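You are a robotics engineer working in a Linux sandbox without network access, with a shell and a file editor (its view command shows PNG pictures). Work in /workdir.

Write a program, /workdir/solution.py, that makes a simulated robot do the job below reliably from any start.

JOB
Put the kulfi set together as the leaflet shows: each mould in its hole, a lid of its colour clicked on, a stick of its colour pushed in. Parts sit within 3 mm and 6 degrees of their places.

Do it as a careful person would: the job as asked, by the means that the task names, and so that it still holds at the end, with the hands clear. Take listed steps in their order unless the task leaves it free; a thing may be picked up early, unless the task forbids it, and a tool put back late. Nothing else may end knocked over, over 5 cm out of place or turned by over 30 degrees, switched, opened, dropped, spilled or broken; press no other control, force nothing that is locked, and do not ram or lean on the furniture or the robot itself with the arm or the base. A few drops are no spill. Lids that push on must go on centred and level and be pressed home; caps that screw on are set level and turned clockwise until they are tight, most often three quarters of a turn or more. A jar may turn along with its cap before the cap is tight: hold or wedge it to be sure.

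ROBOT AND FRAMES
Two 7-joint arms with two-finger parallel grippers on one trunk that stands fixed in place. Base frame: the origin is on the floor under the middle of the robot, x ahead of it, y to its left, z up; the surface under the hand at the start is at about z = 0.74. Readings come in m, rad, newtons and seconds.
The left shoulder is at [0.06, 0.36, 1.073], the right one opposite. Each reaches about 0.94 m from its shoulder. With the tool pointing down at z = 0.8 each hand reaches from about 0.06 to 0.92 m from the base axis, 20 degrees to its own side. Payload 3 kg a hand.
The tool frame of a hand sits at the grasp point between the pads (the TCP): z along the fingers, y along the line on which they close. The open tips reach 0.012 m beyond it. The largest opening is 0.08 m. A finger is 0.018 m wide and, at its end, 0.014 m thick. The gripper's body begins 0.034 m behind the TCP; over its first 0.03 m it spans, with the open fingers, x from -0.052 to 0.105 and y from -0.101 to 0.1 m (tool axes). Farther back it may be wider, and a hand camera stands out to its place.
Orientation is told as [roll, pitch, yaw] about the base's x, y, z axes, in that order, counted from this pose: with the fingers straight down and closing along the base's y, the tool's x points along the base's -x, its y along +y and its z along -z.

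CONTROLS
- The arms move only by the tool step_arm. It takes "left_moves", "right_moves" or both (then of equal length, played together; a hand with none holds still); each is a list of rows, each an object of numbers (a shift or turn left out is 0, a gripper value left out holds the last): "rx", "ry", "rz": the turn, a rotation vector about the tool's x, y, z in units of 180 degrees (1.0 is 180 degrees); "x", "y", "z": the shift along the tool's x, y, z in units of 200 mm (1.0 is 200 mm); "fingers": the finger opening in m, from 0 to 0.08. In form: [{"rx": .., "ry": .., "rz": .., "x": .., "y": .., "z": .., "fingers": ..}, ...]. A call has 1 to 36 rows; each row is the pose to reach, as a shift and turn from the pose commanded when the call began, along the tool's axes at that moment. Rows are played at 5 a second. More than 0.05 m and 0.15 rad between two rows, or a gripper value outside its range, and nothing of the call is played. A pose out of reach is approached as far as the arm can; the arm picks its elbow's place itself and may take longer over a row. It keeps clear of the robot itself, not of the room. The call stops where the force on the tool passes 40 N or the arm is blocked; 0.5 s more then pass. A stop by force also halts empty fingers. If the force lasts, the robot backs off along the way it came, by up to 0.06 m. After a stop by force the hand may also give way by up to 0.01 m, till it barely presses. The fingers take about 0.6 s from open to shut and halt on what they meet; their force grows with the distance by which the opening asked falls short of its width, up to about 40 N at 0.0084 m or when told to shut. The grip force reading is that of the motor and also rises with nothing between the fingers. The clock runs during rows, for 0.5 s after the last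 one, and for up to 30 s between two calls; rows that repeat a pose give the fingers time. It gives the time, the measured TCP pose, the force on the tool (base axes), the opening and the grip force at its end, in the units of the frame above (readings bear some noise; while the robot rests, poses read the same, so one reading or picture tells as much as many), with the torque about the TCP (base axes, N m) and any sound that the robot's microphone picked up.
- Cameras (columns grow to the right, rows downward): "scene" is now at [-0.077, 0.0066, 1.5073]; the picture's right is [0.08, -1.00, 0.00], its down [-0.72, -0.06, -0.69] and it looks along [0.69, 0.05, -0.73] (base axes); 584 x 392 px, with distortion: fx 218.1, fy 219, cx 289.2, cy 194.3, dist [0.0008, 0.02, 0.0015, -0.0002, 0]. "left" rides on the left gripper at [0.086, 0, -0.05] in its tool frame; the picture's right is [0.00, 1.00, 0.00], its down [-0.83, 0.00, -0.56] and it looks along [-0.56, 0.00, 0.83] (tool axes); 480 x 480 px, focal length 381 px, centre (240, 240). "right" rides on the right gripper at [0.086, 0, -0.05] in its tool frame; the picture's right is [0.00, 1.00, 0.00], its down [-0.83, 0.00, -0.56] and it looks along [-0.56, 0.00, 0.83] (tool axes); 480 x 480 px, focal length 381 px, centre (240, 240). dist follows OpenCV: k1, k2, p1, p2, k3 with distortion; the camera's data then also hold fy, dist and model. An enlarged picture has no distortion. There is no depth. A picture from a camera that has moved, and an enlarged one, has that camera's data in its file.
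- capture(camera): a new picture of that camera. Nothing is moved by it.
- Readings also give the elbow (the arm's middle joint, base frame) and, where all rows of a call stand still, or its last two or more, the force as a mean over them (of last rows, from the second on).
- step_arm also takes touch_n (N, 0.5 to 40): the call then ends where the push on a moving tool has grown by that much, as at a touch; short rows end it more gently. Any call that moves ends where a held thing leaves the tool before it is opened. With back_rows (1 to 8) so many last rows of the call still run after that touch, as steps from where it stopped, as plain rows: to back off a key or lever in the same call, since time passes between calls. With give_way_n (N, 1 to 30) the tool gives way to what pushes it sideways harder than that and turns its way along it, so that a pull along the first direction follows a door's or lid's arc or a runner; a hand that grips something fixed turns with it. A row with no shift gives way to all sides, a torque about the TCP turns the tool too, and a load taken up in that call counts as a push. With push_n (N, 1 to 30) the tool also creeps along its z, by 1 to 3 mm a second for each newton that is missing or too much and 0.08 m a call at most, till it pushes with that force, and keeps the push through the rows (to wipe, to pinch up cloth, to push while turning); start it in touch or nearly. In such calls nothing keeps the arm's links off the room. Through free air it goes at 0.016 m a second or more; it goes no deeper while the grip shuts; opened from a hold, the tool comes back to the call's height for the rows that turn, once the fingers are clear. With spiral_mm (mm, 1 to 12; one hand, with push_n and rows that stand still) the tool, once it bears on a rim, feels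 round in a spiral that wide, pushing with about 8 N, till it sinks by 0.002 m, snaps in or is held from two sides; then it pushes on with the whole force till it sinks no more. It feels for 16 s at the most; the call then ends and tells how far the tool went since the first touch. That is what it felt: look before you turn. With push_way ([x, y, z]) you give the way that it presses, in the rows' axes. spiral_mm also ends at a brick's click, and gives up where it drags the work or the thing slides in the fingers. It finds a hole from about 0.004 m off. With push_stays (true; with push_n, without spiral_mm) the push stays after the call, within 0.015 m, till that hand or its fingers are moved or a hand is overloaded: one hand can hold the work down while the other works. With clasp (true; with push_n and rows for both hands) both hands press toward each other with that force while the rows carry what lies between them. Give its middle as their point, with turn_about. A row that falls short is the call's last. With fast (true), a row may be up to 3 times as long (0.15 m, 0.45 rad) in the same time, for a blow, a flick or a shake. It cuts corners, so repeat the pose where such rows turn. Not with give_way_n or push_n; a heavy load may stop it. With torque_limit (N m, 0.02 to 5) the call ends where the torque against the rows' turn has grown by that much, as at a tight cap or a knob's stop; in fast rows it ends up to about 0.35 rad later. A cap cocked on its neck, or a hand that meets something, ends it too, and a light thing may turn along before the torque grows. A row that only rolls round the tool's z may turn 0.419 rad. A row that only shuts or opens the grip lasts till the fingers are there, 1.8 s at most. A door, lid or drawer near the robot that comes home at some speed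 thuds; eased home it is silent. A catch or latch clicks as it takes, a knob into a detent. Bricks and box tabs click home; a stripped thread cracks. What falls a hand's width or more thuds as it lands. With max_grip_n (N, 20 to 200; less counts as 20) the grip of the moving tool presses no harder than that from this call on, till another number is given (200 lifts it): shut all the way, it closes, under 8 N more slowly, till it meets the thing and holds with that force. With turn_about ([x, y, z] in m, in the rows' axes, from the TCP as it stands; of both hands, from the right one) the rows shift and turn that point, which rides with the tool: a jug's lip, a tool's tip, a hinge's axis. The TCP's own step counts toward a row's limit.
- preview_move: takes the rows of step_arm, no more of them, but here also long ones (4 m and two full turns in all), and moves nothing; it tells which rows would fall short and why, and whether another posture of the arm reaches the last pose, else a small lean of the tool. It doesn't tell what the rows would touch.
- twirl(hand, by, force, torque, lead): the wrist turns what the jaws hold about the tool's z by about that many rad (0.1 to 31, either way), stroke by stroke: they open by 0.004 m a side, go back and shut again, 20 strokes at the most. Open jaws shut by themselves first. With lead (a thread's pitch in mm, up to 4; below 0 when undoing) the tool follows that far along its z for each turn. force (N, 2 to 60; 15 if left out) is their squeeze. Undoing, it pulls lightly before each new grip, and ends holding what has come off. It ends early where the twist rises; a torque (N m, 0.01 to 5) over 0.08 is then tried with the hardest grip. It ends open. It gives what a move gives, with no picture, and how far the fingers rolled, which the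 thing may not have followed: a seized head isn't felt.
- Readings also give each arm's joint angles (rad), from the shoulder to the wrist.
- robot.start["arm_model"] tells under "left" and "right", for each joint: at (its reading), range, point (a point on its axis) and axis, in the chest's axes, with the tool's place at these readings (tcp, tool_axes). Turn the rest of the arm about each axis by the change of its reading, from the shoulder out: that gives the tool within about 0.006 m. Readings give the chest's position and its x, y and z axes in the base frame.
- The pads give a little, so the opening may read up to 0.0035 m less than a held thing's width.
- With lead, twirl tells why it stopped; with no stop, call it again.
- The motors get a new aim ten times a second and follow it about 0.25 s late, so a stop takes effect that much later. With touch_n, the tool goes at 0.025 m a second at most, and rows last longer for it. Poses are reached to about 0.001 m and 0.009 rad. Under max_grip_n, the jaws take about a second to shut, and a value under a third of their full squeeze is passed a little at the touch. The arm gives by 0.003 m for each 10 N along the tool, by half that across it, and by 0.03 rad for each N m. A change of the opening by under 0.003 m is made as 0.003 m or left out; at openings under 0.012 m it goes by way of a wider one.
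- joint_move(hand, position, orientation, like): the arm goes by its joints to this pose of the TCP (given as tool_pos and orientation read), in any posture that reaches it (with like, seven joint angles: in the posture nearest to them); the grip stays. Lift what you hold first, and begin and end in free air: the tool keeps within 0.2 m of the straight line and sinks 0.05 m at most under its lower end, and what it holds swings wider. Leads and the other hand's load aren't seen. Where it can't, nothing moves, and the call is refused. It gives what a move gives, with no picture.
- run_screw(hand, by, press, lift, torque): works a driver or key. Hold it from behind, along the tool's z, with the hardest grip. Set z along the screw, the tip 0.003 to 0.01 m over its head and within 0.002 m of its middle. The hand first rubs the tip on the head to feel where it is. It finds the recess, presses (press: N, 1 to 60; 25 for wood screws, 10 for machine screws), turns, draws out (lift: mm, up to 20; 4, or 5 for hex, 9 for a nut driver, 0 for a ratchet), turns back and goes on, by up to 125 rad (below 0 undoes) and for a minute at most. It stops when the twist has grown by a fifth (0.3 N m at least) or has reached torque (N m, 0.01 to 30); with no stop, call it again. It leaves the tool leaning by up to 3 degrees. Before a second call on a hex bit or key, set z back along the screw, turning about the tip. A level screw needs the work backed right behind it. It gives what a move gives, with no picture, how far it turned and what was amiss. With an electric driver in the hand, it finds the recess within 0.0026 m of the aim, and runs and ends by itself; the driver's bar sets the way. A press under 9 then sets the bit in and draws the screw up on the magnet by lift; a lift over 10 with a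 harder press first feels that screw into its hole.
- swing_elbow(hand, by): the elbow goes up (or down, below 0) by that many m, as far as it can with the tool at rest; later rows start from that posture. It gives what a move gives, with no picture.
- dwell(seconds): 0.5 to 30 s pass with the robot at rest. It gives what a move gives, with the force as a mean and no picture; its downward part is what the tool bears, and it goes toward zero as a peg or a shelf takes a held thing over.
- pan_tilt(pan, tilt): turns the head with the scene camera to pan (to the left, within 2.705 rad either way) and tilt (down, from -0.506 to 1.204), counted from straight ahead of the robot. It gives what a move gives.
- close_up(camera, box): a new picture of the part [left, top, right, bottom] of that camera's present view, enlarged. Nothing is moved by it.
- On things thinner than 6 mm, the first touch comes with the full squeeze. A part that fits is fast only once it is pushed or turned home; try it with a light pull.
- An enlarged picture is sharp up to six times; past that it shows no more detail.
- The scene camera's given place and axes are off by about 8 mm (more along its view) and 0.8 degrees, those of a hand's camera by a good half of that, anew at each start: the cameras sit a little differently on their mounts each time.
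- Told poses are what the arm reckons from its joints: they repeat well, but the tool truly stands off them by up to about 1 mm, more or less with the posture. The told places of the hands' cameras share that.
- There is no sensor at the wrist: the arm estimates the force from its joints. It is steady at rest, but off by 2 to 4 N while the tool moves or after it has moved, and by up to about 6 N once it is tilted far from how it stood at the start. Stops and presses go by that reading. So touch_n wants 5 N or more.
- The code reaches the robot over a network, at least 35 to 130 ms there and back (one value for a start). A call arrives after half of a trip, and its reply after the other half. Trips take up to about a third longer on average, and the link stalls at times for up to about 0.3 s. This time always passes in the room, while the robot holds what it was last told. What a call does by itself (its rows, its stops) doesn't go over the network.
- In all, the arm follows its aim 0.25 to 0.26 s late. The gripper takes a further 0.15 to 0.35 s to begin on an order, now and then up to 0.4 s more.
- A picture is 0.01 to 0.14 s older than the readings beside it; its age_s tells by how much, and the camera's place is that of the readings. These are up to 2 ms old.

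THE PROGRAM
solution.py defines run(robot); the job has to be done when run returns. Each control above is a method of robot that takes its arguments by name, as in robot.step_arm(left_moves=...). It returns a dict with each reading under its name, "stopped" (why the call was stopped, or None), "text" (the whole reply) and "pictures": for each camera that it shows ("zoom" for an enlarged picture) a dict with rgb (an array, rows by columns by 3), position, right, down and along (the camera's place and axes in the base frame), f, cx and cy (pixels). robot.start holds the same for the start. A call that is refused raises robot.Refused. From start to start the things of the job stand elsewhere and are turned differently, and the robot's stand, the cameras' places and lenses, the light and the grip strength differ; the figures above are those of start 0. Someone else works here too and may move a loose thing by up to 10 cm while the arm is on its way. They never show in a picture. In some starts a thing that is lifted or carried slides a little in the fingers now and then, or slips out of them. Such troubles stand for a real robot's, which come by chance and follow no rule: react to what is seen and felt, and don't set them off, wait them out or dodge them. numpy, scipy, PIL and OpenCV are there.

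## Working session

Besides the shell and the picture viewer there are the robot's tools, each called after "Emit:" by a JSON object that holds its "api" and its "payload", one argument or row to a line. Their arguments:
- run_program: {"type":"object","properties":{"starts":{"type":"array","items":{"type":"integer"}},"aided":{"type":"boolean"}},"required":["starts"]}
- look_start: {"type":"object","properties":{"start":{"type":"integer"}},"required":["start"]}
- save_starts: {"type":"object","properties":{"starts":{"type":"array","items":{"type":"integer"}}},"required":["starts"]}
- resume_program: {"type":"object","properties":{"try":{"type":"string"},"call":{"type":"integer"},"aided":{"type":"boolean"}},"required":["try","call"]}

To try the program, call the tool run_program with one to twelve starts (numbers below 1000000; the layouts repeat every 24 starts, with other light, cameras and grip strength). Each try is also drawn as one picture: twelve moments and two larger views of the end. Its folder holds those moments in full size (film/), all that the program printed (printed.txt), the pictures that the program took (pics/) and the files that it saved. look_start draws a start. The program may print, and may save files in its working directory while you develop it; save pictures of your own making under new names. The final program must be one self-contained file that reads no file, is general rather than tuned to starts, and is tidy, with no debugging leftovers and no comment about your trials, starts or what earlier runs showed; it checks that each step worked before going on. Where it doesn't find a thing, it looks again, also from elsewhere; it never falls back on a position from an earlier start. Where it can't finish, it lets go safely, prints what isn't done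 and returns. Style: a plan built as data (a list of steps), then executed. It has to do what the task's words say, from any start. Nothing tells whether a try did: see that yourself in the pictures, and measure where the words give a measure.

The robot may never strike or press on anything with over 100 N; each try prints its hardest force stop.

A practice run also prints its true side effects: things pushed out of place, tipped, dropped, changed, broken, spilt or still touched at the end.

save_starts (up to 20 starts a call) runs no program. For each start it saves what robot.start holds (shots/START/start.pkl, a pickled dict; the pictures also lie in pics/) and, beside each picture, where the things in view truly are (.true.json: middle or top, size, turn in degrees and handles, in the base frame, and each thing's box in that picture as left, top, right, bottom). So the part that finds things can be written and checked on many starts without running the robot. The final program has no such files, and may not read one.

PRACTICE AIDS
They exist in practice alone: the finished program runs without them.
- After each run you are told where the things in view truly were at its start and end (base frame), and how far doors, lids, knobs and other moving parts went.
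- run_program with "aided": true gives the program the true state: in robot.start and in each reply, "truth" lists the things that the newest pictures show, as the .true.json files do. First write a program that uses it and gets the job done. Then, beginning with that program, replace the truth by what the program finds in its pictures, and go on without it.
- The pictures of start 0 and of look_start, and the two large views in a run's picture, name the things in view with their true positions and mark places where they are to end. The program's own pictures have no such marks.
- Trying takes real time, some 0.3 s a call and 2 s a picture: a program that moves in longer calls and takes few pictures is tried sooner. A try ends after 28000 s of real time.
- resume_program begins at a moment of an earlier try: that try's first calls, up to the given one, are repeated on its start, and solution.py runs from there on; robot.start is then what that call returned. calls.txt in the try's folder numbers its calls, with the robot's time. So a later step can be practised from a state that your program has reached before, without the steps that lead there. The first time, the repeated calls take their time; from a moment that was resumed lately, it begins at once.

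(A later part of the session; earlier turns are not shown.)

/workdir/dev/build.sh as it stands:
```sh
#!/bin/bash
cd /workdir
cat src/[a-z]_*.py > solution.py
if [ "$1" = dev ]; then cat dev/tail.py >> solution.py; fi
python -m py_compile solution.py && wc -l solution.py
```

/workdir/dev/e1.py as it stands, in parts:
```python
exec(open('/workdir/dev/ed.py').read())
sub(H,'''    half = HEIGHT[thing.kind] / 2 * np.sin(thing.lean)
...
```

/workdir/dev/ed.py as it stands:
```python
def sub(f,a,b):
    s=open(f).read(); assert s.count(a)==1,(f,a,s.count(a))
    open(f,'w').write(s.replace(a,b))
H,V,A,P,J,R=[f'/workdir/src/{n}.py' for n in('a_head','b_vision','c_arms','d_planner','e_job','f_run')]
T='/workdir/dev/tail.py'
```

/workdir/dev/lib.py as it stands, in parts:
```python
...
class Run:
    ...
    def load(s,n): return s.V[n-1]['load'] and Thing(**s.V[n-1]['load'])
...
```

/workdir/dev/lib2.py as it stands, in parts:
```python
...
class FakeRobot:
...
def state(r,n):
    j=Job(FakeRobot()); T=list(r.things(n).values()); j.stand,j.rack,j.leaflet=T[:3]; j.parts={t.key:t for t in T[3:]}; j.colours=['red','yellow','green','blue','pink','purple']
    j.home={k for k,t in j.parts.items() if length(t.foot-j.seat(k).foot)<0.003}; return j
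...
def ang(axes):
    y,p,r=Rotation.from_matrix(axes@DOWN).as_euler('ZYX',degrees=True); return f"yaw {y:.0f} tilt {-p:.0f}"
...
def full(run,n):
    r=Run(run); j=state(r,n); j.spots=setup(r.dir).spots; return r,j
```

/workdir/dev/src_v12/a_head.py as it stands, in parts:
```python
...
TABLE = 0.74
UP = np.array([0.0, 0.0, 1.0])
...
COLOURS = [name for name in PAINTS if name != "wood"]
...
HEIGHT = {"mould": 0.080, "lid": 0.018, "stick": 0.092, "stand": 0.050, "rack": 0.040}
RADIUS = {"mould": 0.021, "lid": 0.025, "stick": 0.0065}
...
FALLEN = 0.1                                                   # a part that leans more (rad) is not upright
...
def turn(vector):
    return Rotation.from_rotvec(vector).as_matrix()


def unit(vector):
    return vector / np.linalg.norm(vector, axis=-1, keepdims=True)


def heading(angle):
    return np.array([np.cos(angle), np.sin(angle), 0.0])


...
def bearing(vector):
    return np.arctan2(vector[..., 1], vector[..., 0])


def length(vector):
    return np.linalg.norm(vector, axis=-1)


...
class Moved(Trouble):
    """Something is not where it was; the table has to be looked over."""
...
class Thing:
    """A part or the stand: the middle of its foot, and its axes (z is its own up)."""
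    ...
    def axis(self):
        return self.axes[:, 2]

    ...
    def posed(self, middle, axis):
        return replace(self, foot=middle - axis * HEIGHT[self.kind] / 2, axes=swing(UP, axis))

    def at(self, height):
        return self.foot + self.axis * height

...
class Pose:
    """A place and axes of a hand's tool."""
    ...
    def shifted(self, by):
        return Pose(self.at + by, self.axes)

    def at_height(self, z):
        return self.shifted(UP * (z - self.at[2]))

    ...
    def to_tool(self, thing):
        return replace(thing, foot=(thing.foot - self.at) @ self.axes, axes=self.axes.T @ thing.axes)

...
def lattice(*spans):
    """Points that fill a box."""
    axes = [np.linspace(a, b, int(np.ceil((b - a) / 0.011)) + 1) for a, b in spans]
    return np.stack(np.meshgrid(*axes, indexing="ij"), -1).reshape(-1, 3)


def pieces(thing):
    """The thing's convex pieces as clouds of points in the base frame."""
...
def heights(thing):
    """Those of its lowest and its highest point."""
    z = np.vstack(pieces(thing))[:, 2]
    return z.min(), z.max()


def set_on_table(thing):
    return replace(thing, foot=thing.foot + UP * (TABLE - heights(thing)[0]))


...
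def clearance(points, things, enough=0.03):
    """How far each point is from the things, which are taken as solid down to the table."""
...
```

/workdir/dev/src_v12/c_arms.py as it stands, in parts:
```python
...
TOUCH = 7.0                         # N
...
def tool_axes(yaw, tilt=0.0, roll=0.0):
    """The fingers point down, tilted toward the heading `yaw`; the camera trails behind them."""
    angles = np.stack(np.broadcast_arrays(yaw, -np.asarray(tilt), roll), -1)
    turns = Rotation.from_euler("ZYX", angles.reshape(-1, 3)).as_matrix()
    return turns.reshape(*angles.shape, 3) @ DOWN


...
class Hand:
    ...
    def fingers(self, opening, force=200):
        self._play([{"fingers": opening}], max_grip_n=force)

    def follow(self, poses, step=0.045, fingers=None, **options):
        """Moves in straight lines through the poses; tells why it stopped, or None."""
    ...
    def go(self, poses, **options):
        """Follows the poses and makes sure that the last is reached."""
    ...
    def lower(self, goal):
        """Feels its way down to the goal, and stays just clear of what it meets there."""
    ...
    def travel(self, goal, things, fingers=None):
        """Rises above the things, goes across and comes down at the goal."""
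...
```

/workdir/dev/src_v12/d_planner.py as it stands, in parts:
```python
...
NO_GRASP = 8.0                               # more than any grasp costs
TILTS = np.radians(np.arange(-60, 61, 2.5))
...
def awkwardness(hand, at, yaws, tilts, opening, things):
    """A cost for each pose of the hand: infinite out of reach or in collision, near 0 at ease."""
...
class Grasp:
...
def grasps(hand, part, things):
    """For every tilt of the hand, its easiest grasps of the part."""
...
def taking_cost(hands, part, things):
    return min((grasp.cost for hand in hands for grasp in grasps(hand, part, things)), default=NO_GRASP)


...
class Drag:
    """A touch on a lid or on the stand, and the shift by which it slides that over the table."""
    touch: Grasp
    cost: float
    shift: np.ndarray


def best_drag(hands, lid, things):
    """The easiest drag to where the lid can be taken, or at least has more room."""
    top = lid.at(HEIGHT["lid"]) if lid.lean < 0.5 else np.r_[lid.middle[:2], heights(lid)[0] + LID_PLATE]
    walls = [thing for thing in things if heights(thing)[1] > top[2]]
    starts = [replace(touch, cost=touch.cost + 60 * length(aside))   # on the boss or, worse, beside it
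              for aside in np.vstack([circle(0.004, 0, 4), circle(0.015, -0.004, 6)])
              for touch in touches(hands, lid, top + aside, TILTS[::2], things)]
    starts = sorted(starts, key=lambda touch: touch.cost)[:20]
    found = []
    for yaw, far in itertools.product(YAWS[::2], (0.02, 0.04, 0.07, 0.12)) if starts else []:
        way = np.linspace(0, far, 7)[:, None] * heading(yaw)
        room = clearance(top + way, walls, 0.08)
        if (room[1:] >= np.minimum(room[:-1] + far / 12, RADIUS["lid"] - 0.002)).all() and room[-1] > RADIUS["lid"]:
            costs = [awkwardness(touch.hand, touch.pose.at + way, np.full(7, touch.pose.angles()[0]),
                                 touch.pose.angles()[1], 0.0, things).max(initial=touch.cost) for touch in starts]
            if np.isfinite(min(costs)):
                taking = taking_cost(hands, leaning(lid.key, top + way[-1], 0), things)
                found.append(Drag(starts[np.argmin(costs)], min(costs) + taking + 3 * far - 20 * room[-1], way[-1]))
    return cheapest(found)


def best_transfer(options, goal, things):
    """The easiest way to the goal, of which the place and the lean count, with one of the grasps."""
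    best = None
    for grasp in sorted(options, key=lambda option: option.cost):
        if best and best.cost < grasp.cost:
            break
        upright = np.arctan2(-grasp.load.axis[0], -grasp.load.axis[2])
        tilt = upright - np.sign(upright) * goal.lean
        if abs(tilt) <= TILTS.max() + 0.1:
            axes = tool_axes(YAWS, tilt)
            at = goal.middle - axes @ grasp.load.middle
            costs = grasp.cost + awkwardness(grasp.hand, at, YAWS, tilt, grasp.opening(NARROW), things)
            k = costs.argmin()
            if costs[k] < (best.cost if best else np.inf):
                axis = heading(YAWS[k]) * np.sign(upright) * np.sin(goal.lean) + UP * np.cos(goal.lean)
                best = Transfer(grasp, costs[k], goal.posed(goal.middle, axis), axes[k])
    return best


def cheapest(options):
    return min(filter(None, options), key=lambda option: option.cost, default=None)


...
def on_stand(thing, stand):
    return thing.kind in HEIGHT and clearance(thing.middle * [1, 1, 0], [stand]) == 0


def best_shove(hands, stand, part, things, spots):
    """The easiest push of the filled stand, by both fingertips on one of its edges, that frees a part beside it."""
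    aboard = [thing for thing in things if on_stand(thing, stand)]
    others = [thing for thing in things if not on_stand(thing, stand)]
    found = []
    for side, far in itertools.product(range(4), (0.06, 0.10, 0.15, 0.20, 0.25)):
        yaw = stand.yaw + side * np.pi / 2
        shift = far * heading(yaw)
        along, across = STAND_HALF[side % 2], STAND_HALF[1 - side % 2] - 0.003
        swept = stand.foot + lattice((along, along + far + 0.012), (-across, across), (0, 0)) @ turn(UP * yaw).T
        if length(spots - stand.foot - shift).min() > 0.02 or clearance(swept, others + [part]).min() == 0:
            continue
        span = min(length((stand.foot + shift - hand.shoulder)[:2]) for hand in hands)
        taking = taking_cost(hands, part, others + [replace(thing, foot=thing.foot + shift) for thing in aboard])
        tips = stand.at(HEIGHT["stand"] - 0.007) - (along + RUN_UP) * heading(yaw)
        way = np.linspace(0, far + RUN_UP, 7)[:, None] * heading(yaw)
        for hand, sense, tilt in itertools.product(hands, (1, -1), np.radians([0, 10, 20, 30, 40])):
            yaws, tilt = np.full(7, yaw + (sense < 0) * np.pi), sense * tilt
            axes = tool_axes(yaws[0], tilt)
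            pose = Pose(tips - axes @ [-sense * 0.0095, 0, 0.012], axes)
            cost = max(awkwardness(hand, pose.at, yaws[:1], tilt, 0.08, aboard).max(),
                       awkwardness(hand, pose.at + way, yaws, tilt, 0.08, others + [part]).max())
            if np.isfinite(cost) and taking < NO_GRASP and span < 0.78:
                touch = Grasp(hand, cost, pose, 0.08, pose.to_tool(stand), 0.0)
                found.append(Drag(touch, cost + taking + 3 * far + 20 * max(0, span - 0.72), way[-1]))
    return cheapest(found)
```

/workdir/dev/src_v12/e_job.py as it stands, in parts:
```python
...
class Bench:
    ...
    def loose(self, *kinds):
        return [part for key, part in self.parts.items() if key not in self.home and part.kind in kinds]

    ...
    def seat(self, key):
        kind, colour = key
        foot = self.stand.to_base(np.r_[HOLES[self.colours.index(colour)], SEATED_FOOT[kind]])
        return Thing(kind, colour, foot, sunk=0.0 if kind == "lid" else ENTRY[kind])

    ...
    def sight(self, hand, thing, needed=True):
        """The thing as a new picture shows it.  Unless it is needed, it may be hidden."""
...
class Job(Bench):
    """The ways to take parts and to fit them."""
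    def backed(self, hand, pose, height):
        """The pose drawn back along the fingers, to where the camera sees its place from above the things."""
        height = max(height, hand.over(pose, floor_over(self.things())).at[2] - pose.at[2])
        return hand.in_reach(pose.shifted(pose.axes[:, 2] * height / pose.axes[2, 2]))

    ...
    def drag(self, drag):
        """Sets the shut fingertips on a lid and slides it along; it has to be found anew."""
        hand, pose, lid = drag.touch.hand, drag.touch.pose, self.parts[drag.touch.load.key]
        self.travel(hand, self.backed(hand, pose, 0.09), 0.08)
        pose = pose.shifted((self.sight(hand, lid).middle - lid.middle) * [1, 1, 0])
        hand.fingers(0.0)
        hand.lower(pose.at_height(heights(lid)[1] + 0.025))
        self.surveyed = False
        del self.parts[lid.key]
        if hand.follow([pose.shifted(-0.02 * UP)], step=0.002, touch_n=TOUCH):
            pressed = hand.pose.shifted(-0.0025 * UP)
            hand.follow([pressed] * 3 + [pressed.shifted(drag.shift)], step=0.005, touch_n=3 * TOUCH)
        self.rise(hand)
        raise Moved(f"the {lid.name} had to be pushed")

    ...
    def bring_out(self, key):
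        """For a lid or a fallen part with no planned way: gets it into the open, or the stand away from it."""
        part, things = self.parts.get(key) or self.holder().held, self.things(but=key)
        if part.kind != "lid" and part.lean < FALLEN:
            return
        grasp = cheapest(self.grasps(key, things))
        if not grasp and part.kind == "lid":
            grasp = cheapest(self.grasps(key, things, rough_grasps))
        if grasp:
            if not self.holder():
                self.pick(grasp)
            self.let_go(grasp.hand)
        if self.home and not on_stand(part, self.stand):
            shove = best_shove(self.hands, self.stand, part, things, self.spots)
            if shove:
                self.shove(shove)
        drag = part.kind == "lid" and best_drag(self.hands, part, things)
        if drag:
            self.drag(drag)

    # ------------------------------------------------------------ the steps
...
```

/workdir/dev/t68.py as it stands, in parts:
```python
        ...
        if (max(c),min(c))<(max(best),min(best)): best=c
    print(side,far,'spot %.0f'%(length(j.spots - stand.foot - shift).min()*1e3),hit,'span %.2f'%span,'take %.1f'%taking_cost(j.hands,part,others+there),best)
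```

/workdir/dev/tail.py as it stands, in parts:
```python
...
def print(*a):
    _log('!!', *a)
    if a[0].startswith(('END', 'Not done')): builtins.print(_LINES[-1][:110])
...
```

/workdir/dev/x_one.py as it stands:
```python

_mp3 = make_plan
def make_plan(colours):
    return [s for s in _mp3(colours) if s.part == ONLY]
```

View /workdir/dev/v.png

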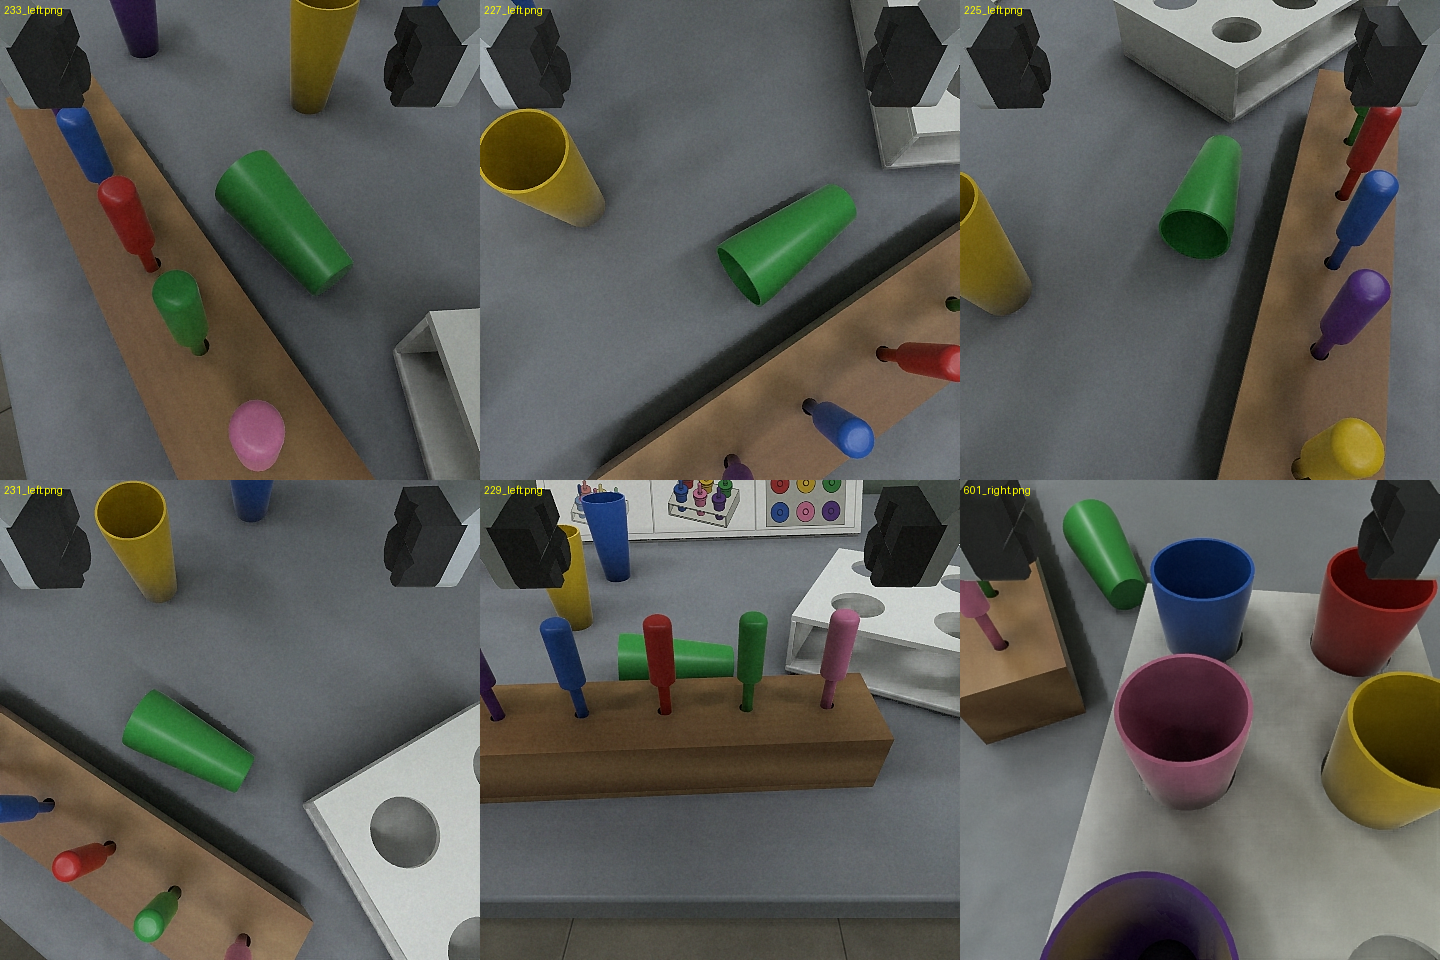

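```bash
cd /workdir; cat > /tmp/e3.py <<'EOF'
exec(open('/workdir/dev/ed.py').read())
sub(P,'''def best_transfer(options, goal, things):''','''def best_slide(hands, part, things):
    """The easiest drag of a lying mould or stick to where it can be taken: along its axis, so that it does not roll."""
    point, radius = (part.at(0.055), 0.019) if part.kind == "mould" else (part.at(0.074), RADIUS["stick"])
    found = []
    for sense, far in itertools.product((1, -1), (0.04, 0.08, 0.12, 0.16, 0.21, 0.26)):
        way = np.linspace(0, far, 14)[:, None] * unit(sense * part.axis * [1, 1, 0])
        if clearance(part.at(HEIGHT[part.kind] * (sense > 0)) + way[1:], things).min() < RADIUS[part.kind] / 3:
            continue
        taking = taking_cost(hands, replace(part, foot=part.foot + way[-1]), things)
        leans = np.radians(np.arange(-30, 31, 5)) if taking < NO_GRASP else []
        for hand, side, tilt, aside in itertools.product(hands, (1, -1), leans, (0, 0.005)):
            yaw = bearing(part.axis) + side * np.pi / 2
            axes = tool_axes(yaw, tilt)
            pose = Pose(point - axes @ [-aside * np.sign(tilt), 0, radius + 0.012], axes)
            cost = awkwardness(hand, pose.at + way, np.full(14, yaw), tilt, 0.0, things).max() + 4 * abs(tilt)
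            if np.isfinite(cost):
                touch = Grasp(hand, cost, pose, 0.0, pose.to_tool(part), 0.0)
                found.append(Drag(touch, cost + taking + 3 * far + 60 * aside, way[-1]))
    return cheapest(found)


def best_transfer(options, goal, things):''')
EOF
python /tmp/e3.py; grep -n "" runs/055_start213/calls.txt | sed -n 168,180p
cat > dev/t69.py <<'EOF'
# slide planner on recorded jams
exec(open('/workdir/dev/lib2.py').read())
def told(d): return d and f'{d.touch.hand.side} cost {d.cost:.1f} (touch {d.touch.cost:.1f}) {ang(d.touch.pose.axes)} by {d.shift}'
for run in sys.argv[1:]:
    if run=='213':
        j=Job(FakeRobot()); j.stand=Thing('stand','white',np.array([.724,-.015,TABLE]),turn(UP*np.radians(64))); j.rack=Thing('rack','wood',np.array([.619,.214,TABLE]),turn(UP*np.radians(-87)))
        for c,xy in zip(COLOURS,[(.62,.192),(.613,.326),(.623,.147),(.618,.237),(.616,.282),(.625,.102)]): j.parts['stick',c]=Thing('stick',c,np.r_[xy,TABLE+.005],sunk=.04)
        j.parts['mould','green']=set_on_table(Thing('mould','green',np.zeros(3)).posed(np.array([.697,.194,.757]),unit(np.array([-.05,1,.1]))))
        print('without sticks',taking_cost(j.hands,j.parts['mould','green'],[j.stand,j.rack]),'with',taking_cost(j.hands,j.parts['mould','green'],j.things(but=('mould','green'))))
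    else: r=Run(run); r,j=full(run,len(r.V))
    for part in j.loose('stick','mould'):
        things=j.things(but=part.key)
        if part.lean<FALLEN or j.grasps(part.key,things): continue
        t0=time.time(); d=best_slide(j.hands,part,things)
        print(run,part.name,part.middle,'lean %.0f'%np.degrees(part.lean),told(d),'%.0fs'%(time.time()-t0),'| no stand:',told(best_slide(j.hands,part,[t for t in things if not on_stand(t,j.stand)])),flush=True)
EOF
timeout 550 python dev/t69.py 213 050_start168 050_start171 050_start173 050_start175 050_start178 050_start182
```

```text
168:168 322.0 s capture
169:169 324.4 s step_arm
170:170 324.5 s capture
171:171 326.9 s step_arm
172:172 327.0 s capture
173:173 329.6 s step_arm
174:174 329.7 s capture
175:175 332.7 s step_arm
176:176 337.6 s step_arm
177:177 337.7 s capture
178:178 340.1 s step_arm
179:179 340.2 s capture
180:180 342.2 s step_arm
without sticks 1.2633113166305674 with 8.0
213 green mould [0.7  0.19 0.76] lean 84 left cost 0.6 (touch 0.1) yaw -177 tilt -0 by [-0.01  0.16  0.  ] 1s | no stand: left cost 0.6 (touch 0.1) yaw -177 tilt -0 by [-0.01  0.16  0.  ]
050_start168 green stick [0.72 0.1  0.8 ] lean 92 None 8s | no stand: left cost 0.1 (touch 0.0) yaw -7 tilt -0 by [-0.   -0.04 -0.  ]
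050_start168 red stick [0.59 0.2  0.75] lean 91 left cost 1.6 (touch 0.9) yaw -50 tilt 10 by [0.09 0.08 0.  ] 9s | no stand: left cost 0.3 (touch 0.0) yaw -50 tilt -0 by [0.03 0.03 0.  ]
050_start171 purple stick [ 0.55 -0.04  0.75] lean 92 None 10s | no stand: left cost 1.4 (touch 0.6) yaw -9 tilt -5 by [ 0.02  0.16 -0.  ]
050_start173 yellow stick [0.55 0.05 0.75] lean 90 None 7s | no stand: left cost 2.5 (touch 1.7) yaw 0 tilt -5 by [-0.    0.16  0.  ]
050_start173 green stick [ 0.54 -0.02  0.75] lean 88 None 7s | no stand: right cost 1.3 (touch 0.6) yaw 4 tilt -5 by [ 0.01 -0.12  0.  ]
050_start173 blue stick [0.71 0.04 0.8 ] lean 94 None 7s | no stand: right cost 0.1 (touch 0.0) yaw 46 tilt -0 by [-0.03  0.03  0.  ]
050_start175 green stick [ 0.56 -0.08  0.75] lean 90 right cost 2.0 (touch 1.4) yaw 14 tilt 10 by [ 0.02 -0.08 -0.  ] 11s | no stand: right cost 0.3 (touch 0.0) yaw 14 tilt -0 by [ 0.02 -0.08 -0.  ]
050_start175 pink stick [0.58 0.03 0.75] lean 90 None 8s | no stand: left cost 1.4 (touch 0.8) yaw -8 tilt -5 by [0.02 0.12 0.  ]
050_start175 yellow stick [0.68 0.09 0.77] lean 45 None 10s | no stand: left cost 0.1 (touch 0.0) yaw -34 tilt -0 by [-0.02 -0.03  0.  ]
050_start178 yellow stick [0.56 0.06 0.75] lean 89 None 10s | no stand: left cost 0.6 (touch 0.0) yaw -21 tilt -0 by [0.06 0.15 0.  ]
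050_start182 red stick [0.66 0.03 0.8 ] lean 89 None 0s | no stand: right cost 0.1 (touch 0.0) yaw 32 tilt -0 by [ 0.02 -0.03  0.  ]
050_start182 blue stick [0.58 0.11 0.75] lean 91 left cost 3.2 (touch 2.6) yaw -24 tilt 15 by [ 0.03  0.07 -0.  ] 12s | no stand: left cost 0.3 (touch 0.0) yaw -24 tilt -0 by [ 0.03  0.07 -0.  ]
```

```bash
cd /workdir; cat > /tmp/e4.py <<'EOF'
exec(open('/workdir/dev/ed.py').read())
sub(P,'''def best_slide(hands, part, things):
    """The easiest drag of a lying mould or stick to where it can be taken: along its axis, so that it does not roll."""
    point, radius = (part.at(0.055), 0.019) if part.kind == "mould" else (part.at(0.074), RADIUS["stick"])
    found = []
    for sense, far in itertools.product((1, -1), (0.04, 0.08, 0.12, 0.16, 0.21, 0.26)):
        way = np.linspace(0, far, 14)[:, None] * unit(sense * part.axis * [1, 1, 0])
        if clearance(part.at(HEIGHT[part.kind] * (sense > 0)) + way[1:], things).min() < RADIUS[part.kind] / 3:
            continue
''','''def best_slide(hands, part, things, spots):
    """The easiest drag of a lying mould or stick to where it can be taken: lengthwise, so that it does not roll."""
    point, radius = (part.at(0.055), 0.019) if part.kind == "mould" else (part.at(0.074), RADIUS["stick"])
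    found = []
    for sense, far in itertools.product((1, -1), (0.04, 0.08, 0.12, 0.16, 0.21, 0.26)):
        way = np.linspace(0, far, 14)[:, None] * sense * heading(bearing(part.axis))
        astray = [length((spots - point - shift)[:, :2]).min() for shift in way[[0, -1]]]
        room = clearance(part.at(HEIGHT[part.kind] * (sense > 0)) + way[1:], things).min()
        if abs(part.axis[2]) > 0.25 or room < radius / 3 or astray[1] > astray[0] + 0.015:
            continue
''')
sub(P,'''"""A touch on a lid or on the stand, and the shift by which it slides that over the table."""''','''"""A touch on a part or on the stand, and the shift by which it slides that over the table."""''')
sub(P,'''"""The easiest drag to where the lid can be taken, or at least has more room."""''','''"""The easiest drag of a lid to where it can be taken, or at least has more room."""''')
sub(P,'''        span = min(length((stand.foot + shift - hand.shoulder)[:2]) for hand in hands)
        taking = taking_cost(hands, part, others + [replace(thing, foot=thing.foot + shift) for thing in aboard])
''','''        there = [replace(thing, foot=thing.foot + shift) for thing in aboard]
        span = min(length((stand.foot + shift - hand.shoulder)[:2]) for hand in hands)
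        taking = taking_cost(hands, part, others + there)
        gain = clearance(part.middle, there, 0.11) - clearance(part.middle, aboard, 0.11)
        if span > 0.78 or (taking >= NO_GRASP and gain < 0.03):
            continue
''')
sub(P,'''            if np.isfinite(cost) and taking < NO_GRASP and span < 0.78:
''','''            if np.isfinite(cost):
''')
sub(P,'''cost + taking + 3 * far + 20 * max(0, span - 0.72), way[-1]))''','''cost + taking + 3 * far - 10 * gain + 20 * max(0, span - 0.72), way[-1]))''')
sub(P,'''that frees a part beside it."""''','''that makes room for a part."""''')
sub(J,'''        """Sets the shut fingertips on a lid and slides it along; it has to be found anew."""
        hand, pose, lid = drag.touch.hand, drag.touch.pose, self.parts[drag.touch.load.key]
        self.travel(hand, self.backed(hand, pose, 0.09), 0.08)
        pose = pose.shifted((self.sight(hand, lid).middle - lid.middle) * [1, 1, 0])
        hand.fingers(0.0)
        hand.lower(pose.at_height(heights(lid)[1] + 0.025))
        self.surveyed = False
        del self.parts[lid.key]
''','''        """Sets the shut fingertips on a part and slides it along; it has to be found anew."""
        hand, pose, part = drag.touch.hand, drag.touch.pose, self.parts[drag.touch.load.key]
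        self.travel(hand, self.backed(hand, pose, 0.09), 0.08)
        pose = pose.shifted((self.sight(hand, part).middle - part.middle) * [1, 1, 0])
        hand.fingers(0.0)
        hand.lower(pose.at_height(heights(part)[1] + 0.025))
        self.surveyed = False
        del self.parts[part.key]
''')
sub(J,'''raise Moved(f"the {lid.name} had to be pushed")''','''raise Moved(f"the {part.name} had to be pushed")''')
sub(J,'''        if self.home and not on_stand(part, self.stand):
            shove = best_shove(self.hands, self.stand, part, things, self.spots)
            if shove:
                self.shove(shove)
        drag = part.kind == "lid" and best_drag(self.hands, part, things)
        if drag:
            self.drag(drag)
''','''        pushes = [best_drag(self.hands, part, things) if part.kind == "lid" else
                  best_slide(self.hands, part, things, self.spots)]
        if self.home and not on_stand(part, self.stand):
            pushes.append(best_shove(self.hands, self.stand, part, things, self.spots))
        push = cheapest(pushes)
        if push:
            self.drag(push) if push is pushes[0] else self.shove(push)
''')
sub('/workdir/dev/t69.py',"""t0=time.time(); d=best_slide(j.hands,part,things)""","""t0=time.time(); d=best_slide(j.hands,part,things,j.spots); s=not on_stand(part,j.stand) and best_shove(j.hands,j.stand,part,things,j.spots)""")
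sub('/workdir/dev/t69.py',"""'| no stand:',told(best_slide(j.hands,part,[t for t in things if not on_stand(t,j.stand)]))""","""'| shove:',told(s)""")
sub('/workdir/dev/t69.py',"""j=Job(FakeRobot()); j.stand""","""j=Job(FakeRobot()); j.spots=lattice((.6,.9),(-.4,.55),(TABLE,TABLE)); j.stand""")
EOF
python /tmp/e4.py; dev/build.sh dev; awk 'length>120' src/*.py; timeout 550 python dev/t69.py 213 050_start168 050_start171 050_start173 050_start175 050_start178 050_start182; grep -n "" runs/055_start213/calls.txt | sed -n 155,166p
```

```text
2151 solution.py
without sticks 1.2633113166305674 with 8.0
213 green mould [0.7  0.19 0.76] lean 84 left cost 0.6 (touch 0.1) yaw -177 tilt -0 by [-0.01  0.16  0.  ] 2s | shove: None
050_start168 green stick [0.72 0.1  0.8 ] lean 92 None 8s | shove: False
050_start168 red stick [0.59 0.2  0.75] lean 91 left cost 1.6 (touch 0.9) yaw -50 tilt 10 by [ 0.09  0.08 -0.  ] 12s | shove: left cost 9.4 (touch 1.3) yaw -13 tilt -0 by [ 0.07 -0.02  0.  ]
050_start171 purple stick [ 0.55 -0.04  0.75] lean 92 None 12s | shove: None
050_start173 yellow stick [0.55 0.05 0.75] lean 90 None 11s | shove: left cost 7.7 (touch 0.3) yaw -90 tilt 20 by [ 0.   -0.16  0.  ]
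050_start173 green stick [ 0.54 -0.02  0.75] lean 88 None 10s | shove: left cost 7.7 (touch 0.2) yaw -90 tilt -10 by [-0.    0.16  0.  ]
050_start173 blue stick [0.71 0.04 0.8 ] lean 94 None 6s | shove: False
050_start175 green stick [ 0.56 -0.08  0.75] lean 90 right cost 2.0 (touch 1.4) yaw 14 tilt 10 by [ 0.02 -0.08  0.  ] 13s | shove: right cost 0.7 (touch 0.1) yaw 74 tilt 10 by [0.03 0.11 0.  ]
050_start175 pink stick [0.58 0.03 0.75] lean 90 None 10s | shove: right cost 7.9 (touch 0.1) yaw 74 tilt 10 by [0.06 0.2  0.  ]
050_start175 yellow stick [0.68 0.09 0.77] lean 45 None 0s | shove: False
050_start178 yellow stick [0.56 0.06 0.75] lean 89 None 15s | shove: right cost 1.9 (touch 0.3) yaw 69 tilt 20 by [0.08 0.2  0.  ]
050_start182 red stick [0.66 0.03 0.8 ] lean 89 None 0s | shove: False
050_start182 blue stick [0.58 0.11 0.75] lean 91 left cost 3.2 (touch 2.6) yaw -24 tilt 15 by [0.03 0.07 0.  ] 14s | shove: left cost 1.0 (touch 0.1) yaw -81 tilt 10 by [ 0.02 -0.11  0.  ]
155:155 303.2 s step_arm
156:156 303.2 s capture
157:157 305.4 s step_arm
158:158 305.5 s capture
159:159 307.1 s step_arm
160:160 308.7 s step_arm
161:161 308.8 s capture
162:162 313.6 s step_arm
163:163 317.4 s step_arm
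164:164 317.4 s capture
165:165 319.9 s step_arm
166:166 319.9 s capture
```

```bash
cd /workdir; dev/build.sh dev; (cat dev/x_one.py; echo "ONLY=('mould','green')") >> solution.py; cat > dev/lg.sh <<'EOF'
#!/bin/bash
grep -v "sight\|seated\|load sup\|servo\|seat off\|   sup\|LEARNT\|unwind" /workdir/runs/$1*/log.txt | cut -c1-${2:-190}
EOF
chmod +x dev/lg.sh
```

```text
2151 solution.py
```

Emit:
{"api": "resume_program", "payload": {
  "try": "055_start213",
  "call": 162,
  "aided": true
}}

```text
start 213: the program ran to its end; ended at 795 s after 277 calls; force stops 0; side effects: none; picture: runs/056_start213/film.png
truly, at the start (base frame, m): kulfi stand middle [0.826, 0.119, 0.765], turned -6.0 degrees; red mould middle [0.601, 0.44, 0.78], turned 107.0 degrees; red stick middle [0.62, 0.192, 0.791], turned -87.0 degrees; yellow mould middle [0.785, 0.295, 0.78], turned 136.0 degrees; yellow stick middle [0.613, 0.326, 0.791], turned -87.0 degrees; green mould middle [0.678, 0.511, 0.78], turned 107.0 degrees; green stick middle [0.623, 0.147, 0.791], turned -87.0 degrees; blue mould middle [0.888, 0.278, 0.78], turned -178.0 degrees; blue stick middle [0.618, 0.237, 0.791], turned -87.0 degrees; pink mould middle [0.907, 0.416, 0.78], turned 166.0 degrees; pink stick middle [0.625, 0.102, 0.791], turned -87.0 degrees; purple mould middle [0.7, 0.432, 0.78], turned 159.0 degrees; purple stick middle [0.616, 0.282, 0.791], turned -87.0 degrees; red lid middle [0.647, -0.183, 0.749], turned 94.0 degrees; yellow lid middle [0.676, -0.084, 0.749], turned 68.0 degrees; green lid middle [0.64, 0.014, 0.749], turned 121.0 degrees
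truly, at the end (base frame, m): kulfi stand middle [0.724, -0.015, 0.765], turned 64.0 degrees; red mould middle [0.601, 0.44, 0.78], turned 107.0 degrees; red stick middle [0.619, 0.191, 0.791], turned -87.0 degrees; yellow mould middle [0.785, 0.295, 0.78], turned 136.0 degrees; yellow stick middle [0.613, 0.326, 0.791], turned -87.0 degrees; green mould middle [0.697, 0.194, 0.757], turned 12.0 degrees; green stick middle [0.622, 0.147, 0.791], turned -87.0 degrees; blue mould middle [0.888, 0.278, 0.78], turned -178.0 degrees; blue stick middle [0.617, 0.236, 0.791], turned -87.0 degrees; pink mould middle [0.907, 0.416, 0.78], turned 166.0 degrees; pink stick middle [0.624, 0.104, 0.791], turned -87.0 degrees; purple mould middle [0.7, 0.432, 0.78], turned 159.0 degrees; purple stick middle [0.616, 0.281, 0.791], turned -87.0 degrees; red lid middle [0.647, -0.183, 0.749], turned 94.0 degrees; yellow lid middle [0.739, -0.332, 0.749], turned 2.0 degrees; green lid middle [0.618, -0.299, 0.749], turned 96.0 degrees
[795s p126] !! Not done: fit the green mould
[795s p126] !! END cpu 61 home 0
```

```bash
cd /workdir; dev/lg.sh 056
```

```text
[397s p24] FIND ALL
[422s p30] !! SEARCH ('mould', 'green') ('sup 0.97 lean 84', array([696. , 193.5, 756.9]), 'err[-1.  -0.5 -0.1]', 84)
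[422s p30]    found; weak [('wood rack', 0.67)] missing [] home 0
[422s p30] !! fit the green mould: found no way to bring the green mould to its seat
[422s p30] !! fit the green mould: found no way to bring the green mould to its seat
[465s p42] FIND ALL
[465s p42]    found; weak [('green stick', 0.66)] missing [] home 0
[465s p42] !! fit the green mould: found no way to bring the green mould to its seat
[504s p54] FIND ALL
[504s p54]    found; weak [('wood rack', 0.65)] missing [] home 0
[504s p54] !! fit the green mould: found no way to bring the green mould to its seat
[549s p66] FIND ALL
[549s p66]    found; weak [('wood rack', 0.67)] missing [] home 0
[549s p66] !! fit the green mould: found no way to bring the green mould to its seat
[604s p78] FIND ALL
[604s p78]    found; weak [] missing [] home 0
[604s p78] !! fit the green mould: found no way to bring the green mould to its seat
[652s p90] FIND ALL
[652s p90]    found; weak [('wood rack', 0.65)] missing [] home 0
[652s p90] !! fit the green mould: found no way to bring the green mould to its seat
[699s p102] FIND ALL
[699s p102]    found; weak [('wood rack', 0.67)] missing [] home 0
[699s p102] !! fit the green mould: found no way to bring the green mould to its seat
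[739s p114] FIND ALL
[739s p114]    found; weak [('blue stick', 0.68)] missing [] home 0
[739s p114] !! fit the green mould: found no way to bring the green mould to its seat
[786s p126] FIND ALL
[786s p126]    found; weak [('wood rack', 0.65), ('green stick', 0.68)] missing [] home 0
[786s p126] !! fit the green mould: found no way to bring the green mould to its seat
[795s p126] !! Not done: fit the green mould
[795s p126] !! END cpu 61 home 0
```

```bash
cd /workdir; cat > dev/t70.py <<'EOF'
exec(open('/workdir/dev/lib2.py').read())
r=Run(sys.argv[1]); r,j=full(sys.argv[1],len(r.V)); key=tuple(sys.argv[2:4])
part=j.parts[key]; things=j.things(but=key); spots=j.spots
print(part.middle,part.axis,'rack',j.rack.foot,np.degrees(j.rack.yaw))
point, radius = (part.at(0.055), 0.019) if part.kind == "mould" else (part.at(0.074), RADIUS["stick"])
for sense, far in itertools.product((1, -1), (0.04, 0.08, 0.12, 0.16, 0.21, 0.26)):
    way = np.linspace(0, far, 14)[:, None] * sense * heading(bearing(part.axis))
    astray = [length((spots - point - shift)[:, :2]).min() for shift in way[[0, -1]]]
    room = clearance(part.at(HEIGHT[part.kind] * (sense > 0)) + way[1:], things).min()
    print(sense,far,way[-1],'astray',np.array(astray)*1e3,'room %.0f'%(room*1e3),'take %.1f'%taking_cost(j.hands, replace(part, foot=part.foot + way[-1]), things))
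EOF
python dev/t70.py 056 mould green
```

```text
[0.7  0.19 0.76] [-0.12  0.99  0.11] rack [0.62 0.21 0.74] 92.0
1 0.04 [-0.    0.04  0.  ] astray [10.02 12.33] room 30 take 8.0
1 0.08 [-0.01  0.08  0.  ] astray [10.02  9.01] room 30 take 8.0
1 0.12 [-0.01  0.12  0.  ] astray [10.02  7.33] room 30 take 8.0
1 0.16 [-0.02  0.16  0.  ] astray [10.02  8.32] room 27 take 8.0
1 0.21 [-0.02  0.21  0.  ] astray [10.02 10.31] room 10 take 8.0
1 0.26 [-0.03  0.26  0.  ] astray [10.02  7.51] room 10 take 0.6
-1 0.04 [ 0.   -0.04 -0.  ] astray [10.02  8.49] room 6 take 8.0
-1 0.08 [ 0.01 -0.08 -0.  ] astray [10.02  9.33] room 0 take 8.0
-1 0.12 [ 0.01 -0.12 -0.  ] astray [10.02 12.05] room 0 take 8.0
-1 0.16 [ 0.02 -0.16 -0.  ] astray [10.02 11.75] room 0 take 8.0
-1 0.21 [ 0.02 -0.21 -0.  ] astray [10.02  1.55] room 0 take 8.0
-1 0.26 [ 0.03 -0.26 -0.  ] astray [10.02 10.79] room 0 take 8.0
```

```bash
cd /workdir; cp src/d_planner.py dev/d_planner_slide.py; cat > /tmp/e5.py <<'EOF'
exec(open('/workdir/dev/ed.py').read())
s=open(P).read(); a=s.index('def best_slide'); b=s.index('def best_transfer')
open(P,'w').write(s[:a]+'''def best_nudge(hands, part, things, spots):
    """The easiest push of a lying mould or stick, on a flank or an end, to where it can be taken."""
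    radius, centre = RADIUS[part.kind], part.at(0.045 if part.kind == "mould" else 0.070)
    spine = np.linspace(part.foot, part.at(HEIGHT[part.kind]), 5)
    found = []
    for angle, far in itertools.product((90, 270, 0, 180, -6, 6, 174, 186), (0.03, 0.06, 0.10, 0.15, 0.21, 0.27)):
        ahead, on_flank = heading(bearing(part.axis) + np.radians(angle)), angle % 180 == 90
        way = np.linspace(0, far, 10)[:, None] * ahead
        astray = [length((spots - centre - shift)[:, :2]).min() for shift in way[[0, -1]]]
        if astray[1] > astray[0] + 0.015 or clearance(spine + way[1:, None], things).min() < radius / 3:
            continue
        taking = taking_cost(hands, replace(part, foot=part.foot + way[-1]), things)
        behind = centre - (radius + 0.014) * ahead if on_flank else spine[(spine @ ahead).argmin()] - 0.021 * ahead
        tips = np.r_[behind[:2], heights(part)[0] + radius / 2]
        for hand, side, tilt in itertools.product(hands, (1, -1), TILTS[12:37:4]) if taking < NO_GRASP else []:
            yaw = bearing(ahead) + side * np.pi / 2 + on_flank * np.pi / 2
            axes = tool_axes(yaw, tilt)
            for aside in (0.0,) if on_flank else (0.0, -0.007, 0.007):
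                pose = Pose(tips - axes @ [aside, 0, 0.012] + 0.009 * abs(np.sin(tilt)) * UP, axes)
                cost = awkwardness(hand, pose.at + way, np.full(10, yaw), tilt, 0.0, things).max() + 60 * abs(aside)
                if np.isfinite(cost):
                    touch = Grasp(hand, cost, pose, 0.0, pose.to_tool(part), 0.0)
                    found.append(Drag(touch, cost + taking + 8 * far, way[-1] + 0.005 * ahead))
    return cheapest(found)


'''+s[b:])
sub(J,'''        """Sets the shut fingertips on a part and slides it along; it has to be found anew."""''','''        """Sets the shut fingertips on a lid, or beside a lying part, and slides it along; it has to be found anew."""''')
sub(J,'''        if hand.follow([pose.shifted(-0.02 * UP)], step=0.002, touch_n=TOUCH):
''','''        if part.kind != "lid":
            hand.lower(pose)
            hand.follow([pose.shifted(drag.shift)], step=0.004, touch_n=2 * TOUCH)
            hand.go([hand.pose.shifted(-0.003 * unit(drag.shift))])
        elif hand.follow([pose.shifted(-0.02 * UP)], step=0.002, touch_n=TOUCH):
''')
sub(J,'''        pushes = [best_drag(self.hands, part, things) if part.kind == "lid" else
                  best_slide(self.hands, part, things, self.spots)]
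''','''        pushes = [best_drag(self.hands, part, things) if part.kind == "lid" else
                  abs(part.axis[2]) < 0.25 and best_nudge(self.hands, part, things, self.spots)]
''')
sub('/workdir/dev/t69.py',"d=best_slide(","d=best_nudge(")
EOF
python /tmp/e5.py; dev/build.sh dev; awk 'length>120' src/*.py; timeout 570 python dev/t69.py 056 050_start168 050_start171 050_start173 050_start175 050_start178 050_start182
```

```text
2158 solution.py
056 green mould [0.7  0.19 0.76] lean 84 None 4s | shove: None
050_start168 green stick [0.72 0.1  0.8 ] lean 92 None 8s | shove: False
050_start168 red stick [0.59 0.2  0.75] lean 91 None 24s | shove: left cost 9.4 (touch 1.3) yaw -13 tilt -0 by [ 0.07 -0.02  0.  ]
050_start171 purple stick [ 0.55 -0.04  0.75] lean 92 None 17s | shove: None
050_start173 yellow stick [0.55 0.05 0.75] lean 90 None 11s | shove: left cost 7.7 (touch 0.3) yaw -90 tilt 20 by [ 0.   -0.16  0.  ]
050_start173 green stick [ 0.54 -0.02  0.75] lean 88 None 23s | shove: left cost 7.7 (touch 0.2) yaw -90 tilt -10 by [-0.    0.16  0.  ]
050_start173 blue stick [0.71 0.04 0.8 ] lean 94 None 0s | shove: False
050_start175 green stick [ 0.56 -0.08  0.75] lean 90 None 25s | shove: right cost 0.7 (touch 0.1) yaw 74 tilt 10 by [0.03 0.11 0.  ]
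050_start175 pink stick [0.58 0.03 0.75] lean 90 None 17s | shove: right cost 7.9 (touch 0.1) yaw 74 tilt 10 by [0.06 0.2  0.  ]
050_start175 yellow stick [0.68 0.09 0.77] lean 45 None 0s | shove: False
050_start178 yellow stick [0.56 0.06 0.75] lean 89 None 24s | shove: right cost 1.9 (touch 0.3) yaw 69 tilt 20 by [0.08 0.2  0.  ]
050_start182 red stick [0.66 0.03 0.8 ] lean 89 None 0s | shove: False
050_start182 blue stick [0.58 0.11 0.75] lean 91 None 24s | shove: left cost 1.0 (touch 0.1) yaw -81 tilt 10 by [ 0.02 -0.11  0.  ]
```

```bash
cd /workdir; cat > dev/x_slide.py <<'EOF'
def best_slide(hands, part, things, spots):
    """The easiest drag of a lying mould or stick to where it can be taken: lengthwise, so that it does not roll."""
    point, radius = (part.at(0.055), 0.019) if part.kind == "mould" else (part.at(0.074), RADIUS["stick"])
    ahead, left = heading(bearing(part.axis)), heading(bearing(part.axis) + np.pi / 2)
    found = []
    for far, sense, drift in itertools.product((0.04, 0.08, 0.12, 0.16, 0.21, 0.26), (1, -1), (0, -0.012, 0.012)):
        way = np.linspace(0, 1, 14)[:, None] * (sense * far * ahead + drift * left)
        astray = [length((spots - point - shift)[:, :2]).min() for shift in way[[0, -1]]]
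        room = clearance(part.at(HEIGHT[part.kind] * (sense > 0)) + way[1:], things).min()
        if room < radius / 3 or astray[1] > astray[0] + 0.015:
            continue
        taking = taking_cost(hands, replace(part, foot=part.foot + way[-1] - drift / 2 * left), things)
        leans = np.radians(np.arange(-30, 31, 5)) if taking < NO_GRASP else []
        for hand, side, tilt, aside in itertools.product(hands, (1, -1), leans, (0, 0.005)):
            yaw = bearing(part.axis) + side * np.pi / 2
            axes = tool_axes(yaw, tilt)
            pose = Pose(point - axes @ [-aside * np.sign(tilt), 0, radius + 0.012] - drift / 4 * left, axes)
            cost = awkwardness(hand, pose.at + way, np.full(14, yaw), tilt, 0.0, things).max() + 4 * abs(tilt)
            if np.isfinite(cost):
                touch = Grasp(hand, cost, pose, 0.0, pose.to_tool(part), 0.0)
                found.append(Drag(touch, cost + taking + 3 * far + 60 * (aside + abs(drift)), way[-1]))
        if found and drift > 0 and sense < 0 and FAST: break
    return cheapest(found)
FAST=False
EOF
cat > dev/t71.py <<'EOF'
# random lying moulds near the carry way in real scenes: which pushes exist
exec(open('/workdir/dev/lib2.py').read()); exec(open('/workdir/dev/x_slide.py').read()); FAST=True
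import re
src=open('/workdir/src/d_planner.py').read(); src=src[src.index('def best_nudge'):src.index('def best_transfer')].replace('radius / 2]','radius * 0.8]').replace('    return cheapest(found)','        if found: break\n    return cheapest(found)'); exec(src)
rng=np.random.default_rng(int(sys.argv[1])); t0=time.time(); tally={}
runs=[os.path.basename(d) for d in sorted(glob.glob('/workdir/runs/04[79]_start*'))]
while time.time()-t0<500:
    r=Run(rng.choice(runs)); ns=[e['n'] for e in r.V if e['load'] and e['load']['kind']=='mould']; n=int(rng.choice(ns)); j=state(r,n); j.spots=lattice((j.rack.foot[0]-.02,.95),(-.45,.6),(TABLE,TABLE))
    key=r.load(n).key; start=r.things(n-1).get(' '.join(key[::-1])) or r.things(n-2).get(' '.join(key[::-1]))
    if not start: continue
    things=j.things()
    for _ in range(50):
        p=start.foot+rng.uniform()*(j.seat(key).foot-start.foot)+np.r_[rng.normal(size=2)*0.05,0]
        part=set_on_table(Thing(*key,p).posed(p,heading(rng.uniform(0,7))*np.sin(1.47)+UP*np.cos(1.47)))
        if clearance(np.vstack(pieces(part)),things).min()>0: break
    else: continue
    j.parts[key]=part
    if j.grasps(key,things): res='grasp'
    else:
        res=('slide ' if best_slide(j.hands,part,things,j.spots) else '')+('nudge ' if best_nudge(j.hands,part,things,j.spots) else '')
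        s=j.home and best_shove(j.hands,j.stand,part,things,j.spots); res+='' if not s else 'shove' if s.cost<6 else 'room'
        if not res:
            res='none'; res+=' (free without loose moulds)' if j.grasps(key,[t for t in things if t.kind!='mould' or t.key in j.home]) else ''
            print(os.path.basename(r.dir),n,len(j.home),part.middle,part.axis,res,'rack %.0f stand %.0f'%tuple(clearance(part.middle,[t],.2)*1e3 for t in (j.rack,j.stand)),flush=True)
    tally[res]=tally.get(res,0)+1
print(tally)
EOF
(timeout 570 python dev/t71.py 1 > /tmp/a1.txt 2>&1 &) ; timeout 570 python dev/t71.py 2 > /tmp/a2.txt 2>&1; sleep 15; cat /tmp/a1.txt /tmp/a2.txt | cut -c1-200
```

```text
047_start102 66 4 [0.76 0.13 0.76] [ 0.66 -0.75  0.1 ] none rack 200 stand 52
049_start157 44 1 [ 0.61 -0.08  0.76] [-0.99  0.    0.1 ] none rack 62 stand 36
049_start165 50 0 [0.69 0.37 0.76] [0.89 0.45 0.1 ] none (free without loose moulds) rack 54 stand 200
049_start139 46 2 [0.48 0.25 0.76] [0.82 0.56 0.1 ] none (free without loose moulds) rack 54 stand 168
049_start147 38 1 [0.71 0.23 0.76] [-0.95 -0.31  0.1 ] none (free without loose moulds) rack 187 stand 79
047_start107 76 3 [0.83 0.07 0.76] [ 0.14 -0.98  0.1 ] none rack 198 stand 35
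049_start141 57 1 [0.74 0.12 0.76] [ 0.98 -0.18  0.1 ] none rack 96 stand 29
049_start139 45 2 [0.48 0.19 0.76] [-0.78 -0.61  0.1 ] none rack 18 stand 140
047_start107 68 2 [0.75 0.16 0.76] [-0.78 -0.62  0.1 ] none (free without loose moulds) rack 122 stand 70
049_start158 45 2 [0.82 0.08 0.76] [0.9  0.43 0.1 ] none rack 200 stand 81
047_start107 55 0 [0.89 0.05 0.76] [-0.58  0.81  0.1 ] none rack 200 stand 96
049_start165 50 0 [0.58 0.38 0.76] [0.93 0.34 0.1 ] none rack 27 stand 200
047_start100 52 3 [0.49 0.11 0.76] [ 0.97 -0.23  0.1 ] none rack 47 stand 130
047_start107 54 0 [0.81 0.24 0.76] [ 0.99 -0.12  0.1 ] none (free without loose moulds) rack 188 stand 148
047_start107 69 2 [0.6  0.16 0.76] [ 0.99 -0.08  0.1 ] none rack 0 stand 91
049_start143 32 0 [0.59 0.17 0.76] [0.99 0.13 0.1 ] none (free without loose moulds) rack 23 stand 77
049_start141 64 2 [0.68 0.19 0.76] [ 0.07 -0.99  0.1 ] none rack 30 stand 85
{'grasp': 110, 'none': 11, 'slide nudge ': 28, 'slide room': 2, 'nudge ': 1, 'none (free without loose moulds)': 6, 'slide ': 12, 'slide nudge shove': 3, 'room': 2, 'slide shove': 1}
049_start139 32 0 [0.58 0.29 0.76] [0.68 0.73 0.1 ] none (free without loose moulds) rack 101 stand 152
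049_start141 50 0 [0.67 0.23 0.76] [ 0.14 -0.99  0.1 ] none rack 30 stand 120
047_start107 69 2 [0.65 0.24 0.76] [-0.99 -0.05  0.1 ] none rack 42 stand 158
049_start158 46 2 [0.78 0.09 0.76] [ 0.77 -0.63  0.1 ] none rack 200 stand 45
049_start142 32 0 [0.59 0.02 0.76] [0.97 0.24 0.1 ] none rack 50 stand 45
047_start107 68 2 [0.69 0.18 0.76] [0.88 0.46 0.1 ] none (free without loose moulds) rack 65 stand 94
049_start140 84 3 [0.48 0.15 0.76] [ 0.83 -0.55  0.1 ] none rack 47 stand 127
047_start97 87 5 [0.86 0.05 0.76] [0.08 0.99 0.1 ] none rack 200 stand 58
047_start117 75 1 [0.85 0.11 0.76] [0.55 0.83 0.1 ] none rack 200 stand 47
047_start107 83 4 [0.69 0.12 0.76] [0.98 0.19 0.1 ] none rack 66 stand 35
047_start102 59 3 [ 0.6  -0.05  0.76] [-0.89  0.45  0.1 ] none rack 59 stand 34
047_start107 54 0 [0.83 0.23 0.76] [ 0.04 -0.99  0.1 ] none (free without loose moulds) rack 200 stand 147
049_start142 31 0 [0.82 0.14 0.76] [-0.74 -0.66  0.1 ] none (free without loose moulds) rack 200 stand 126
049_start143 46 2 [0.58 0.1  0.76] [0.99 0.04 0.1 ] none rack 0 stand 48
049_start138 59 1 [0.62 0.17 0.76] [-0.97  0.2   0.1 ] none rack 53 stand 20
{'slide nudge ': 28, 'grasp': 90, 'slide ': 15, 'none (free without loose moulds)': 4, 'none': 11, 'slide shove': 3, 'nudge ': 1, 'slide nudge shove': 1, 'nudge room': 1, 'slide room': 1}
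```

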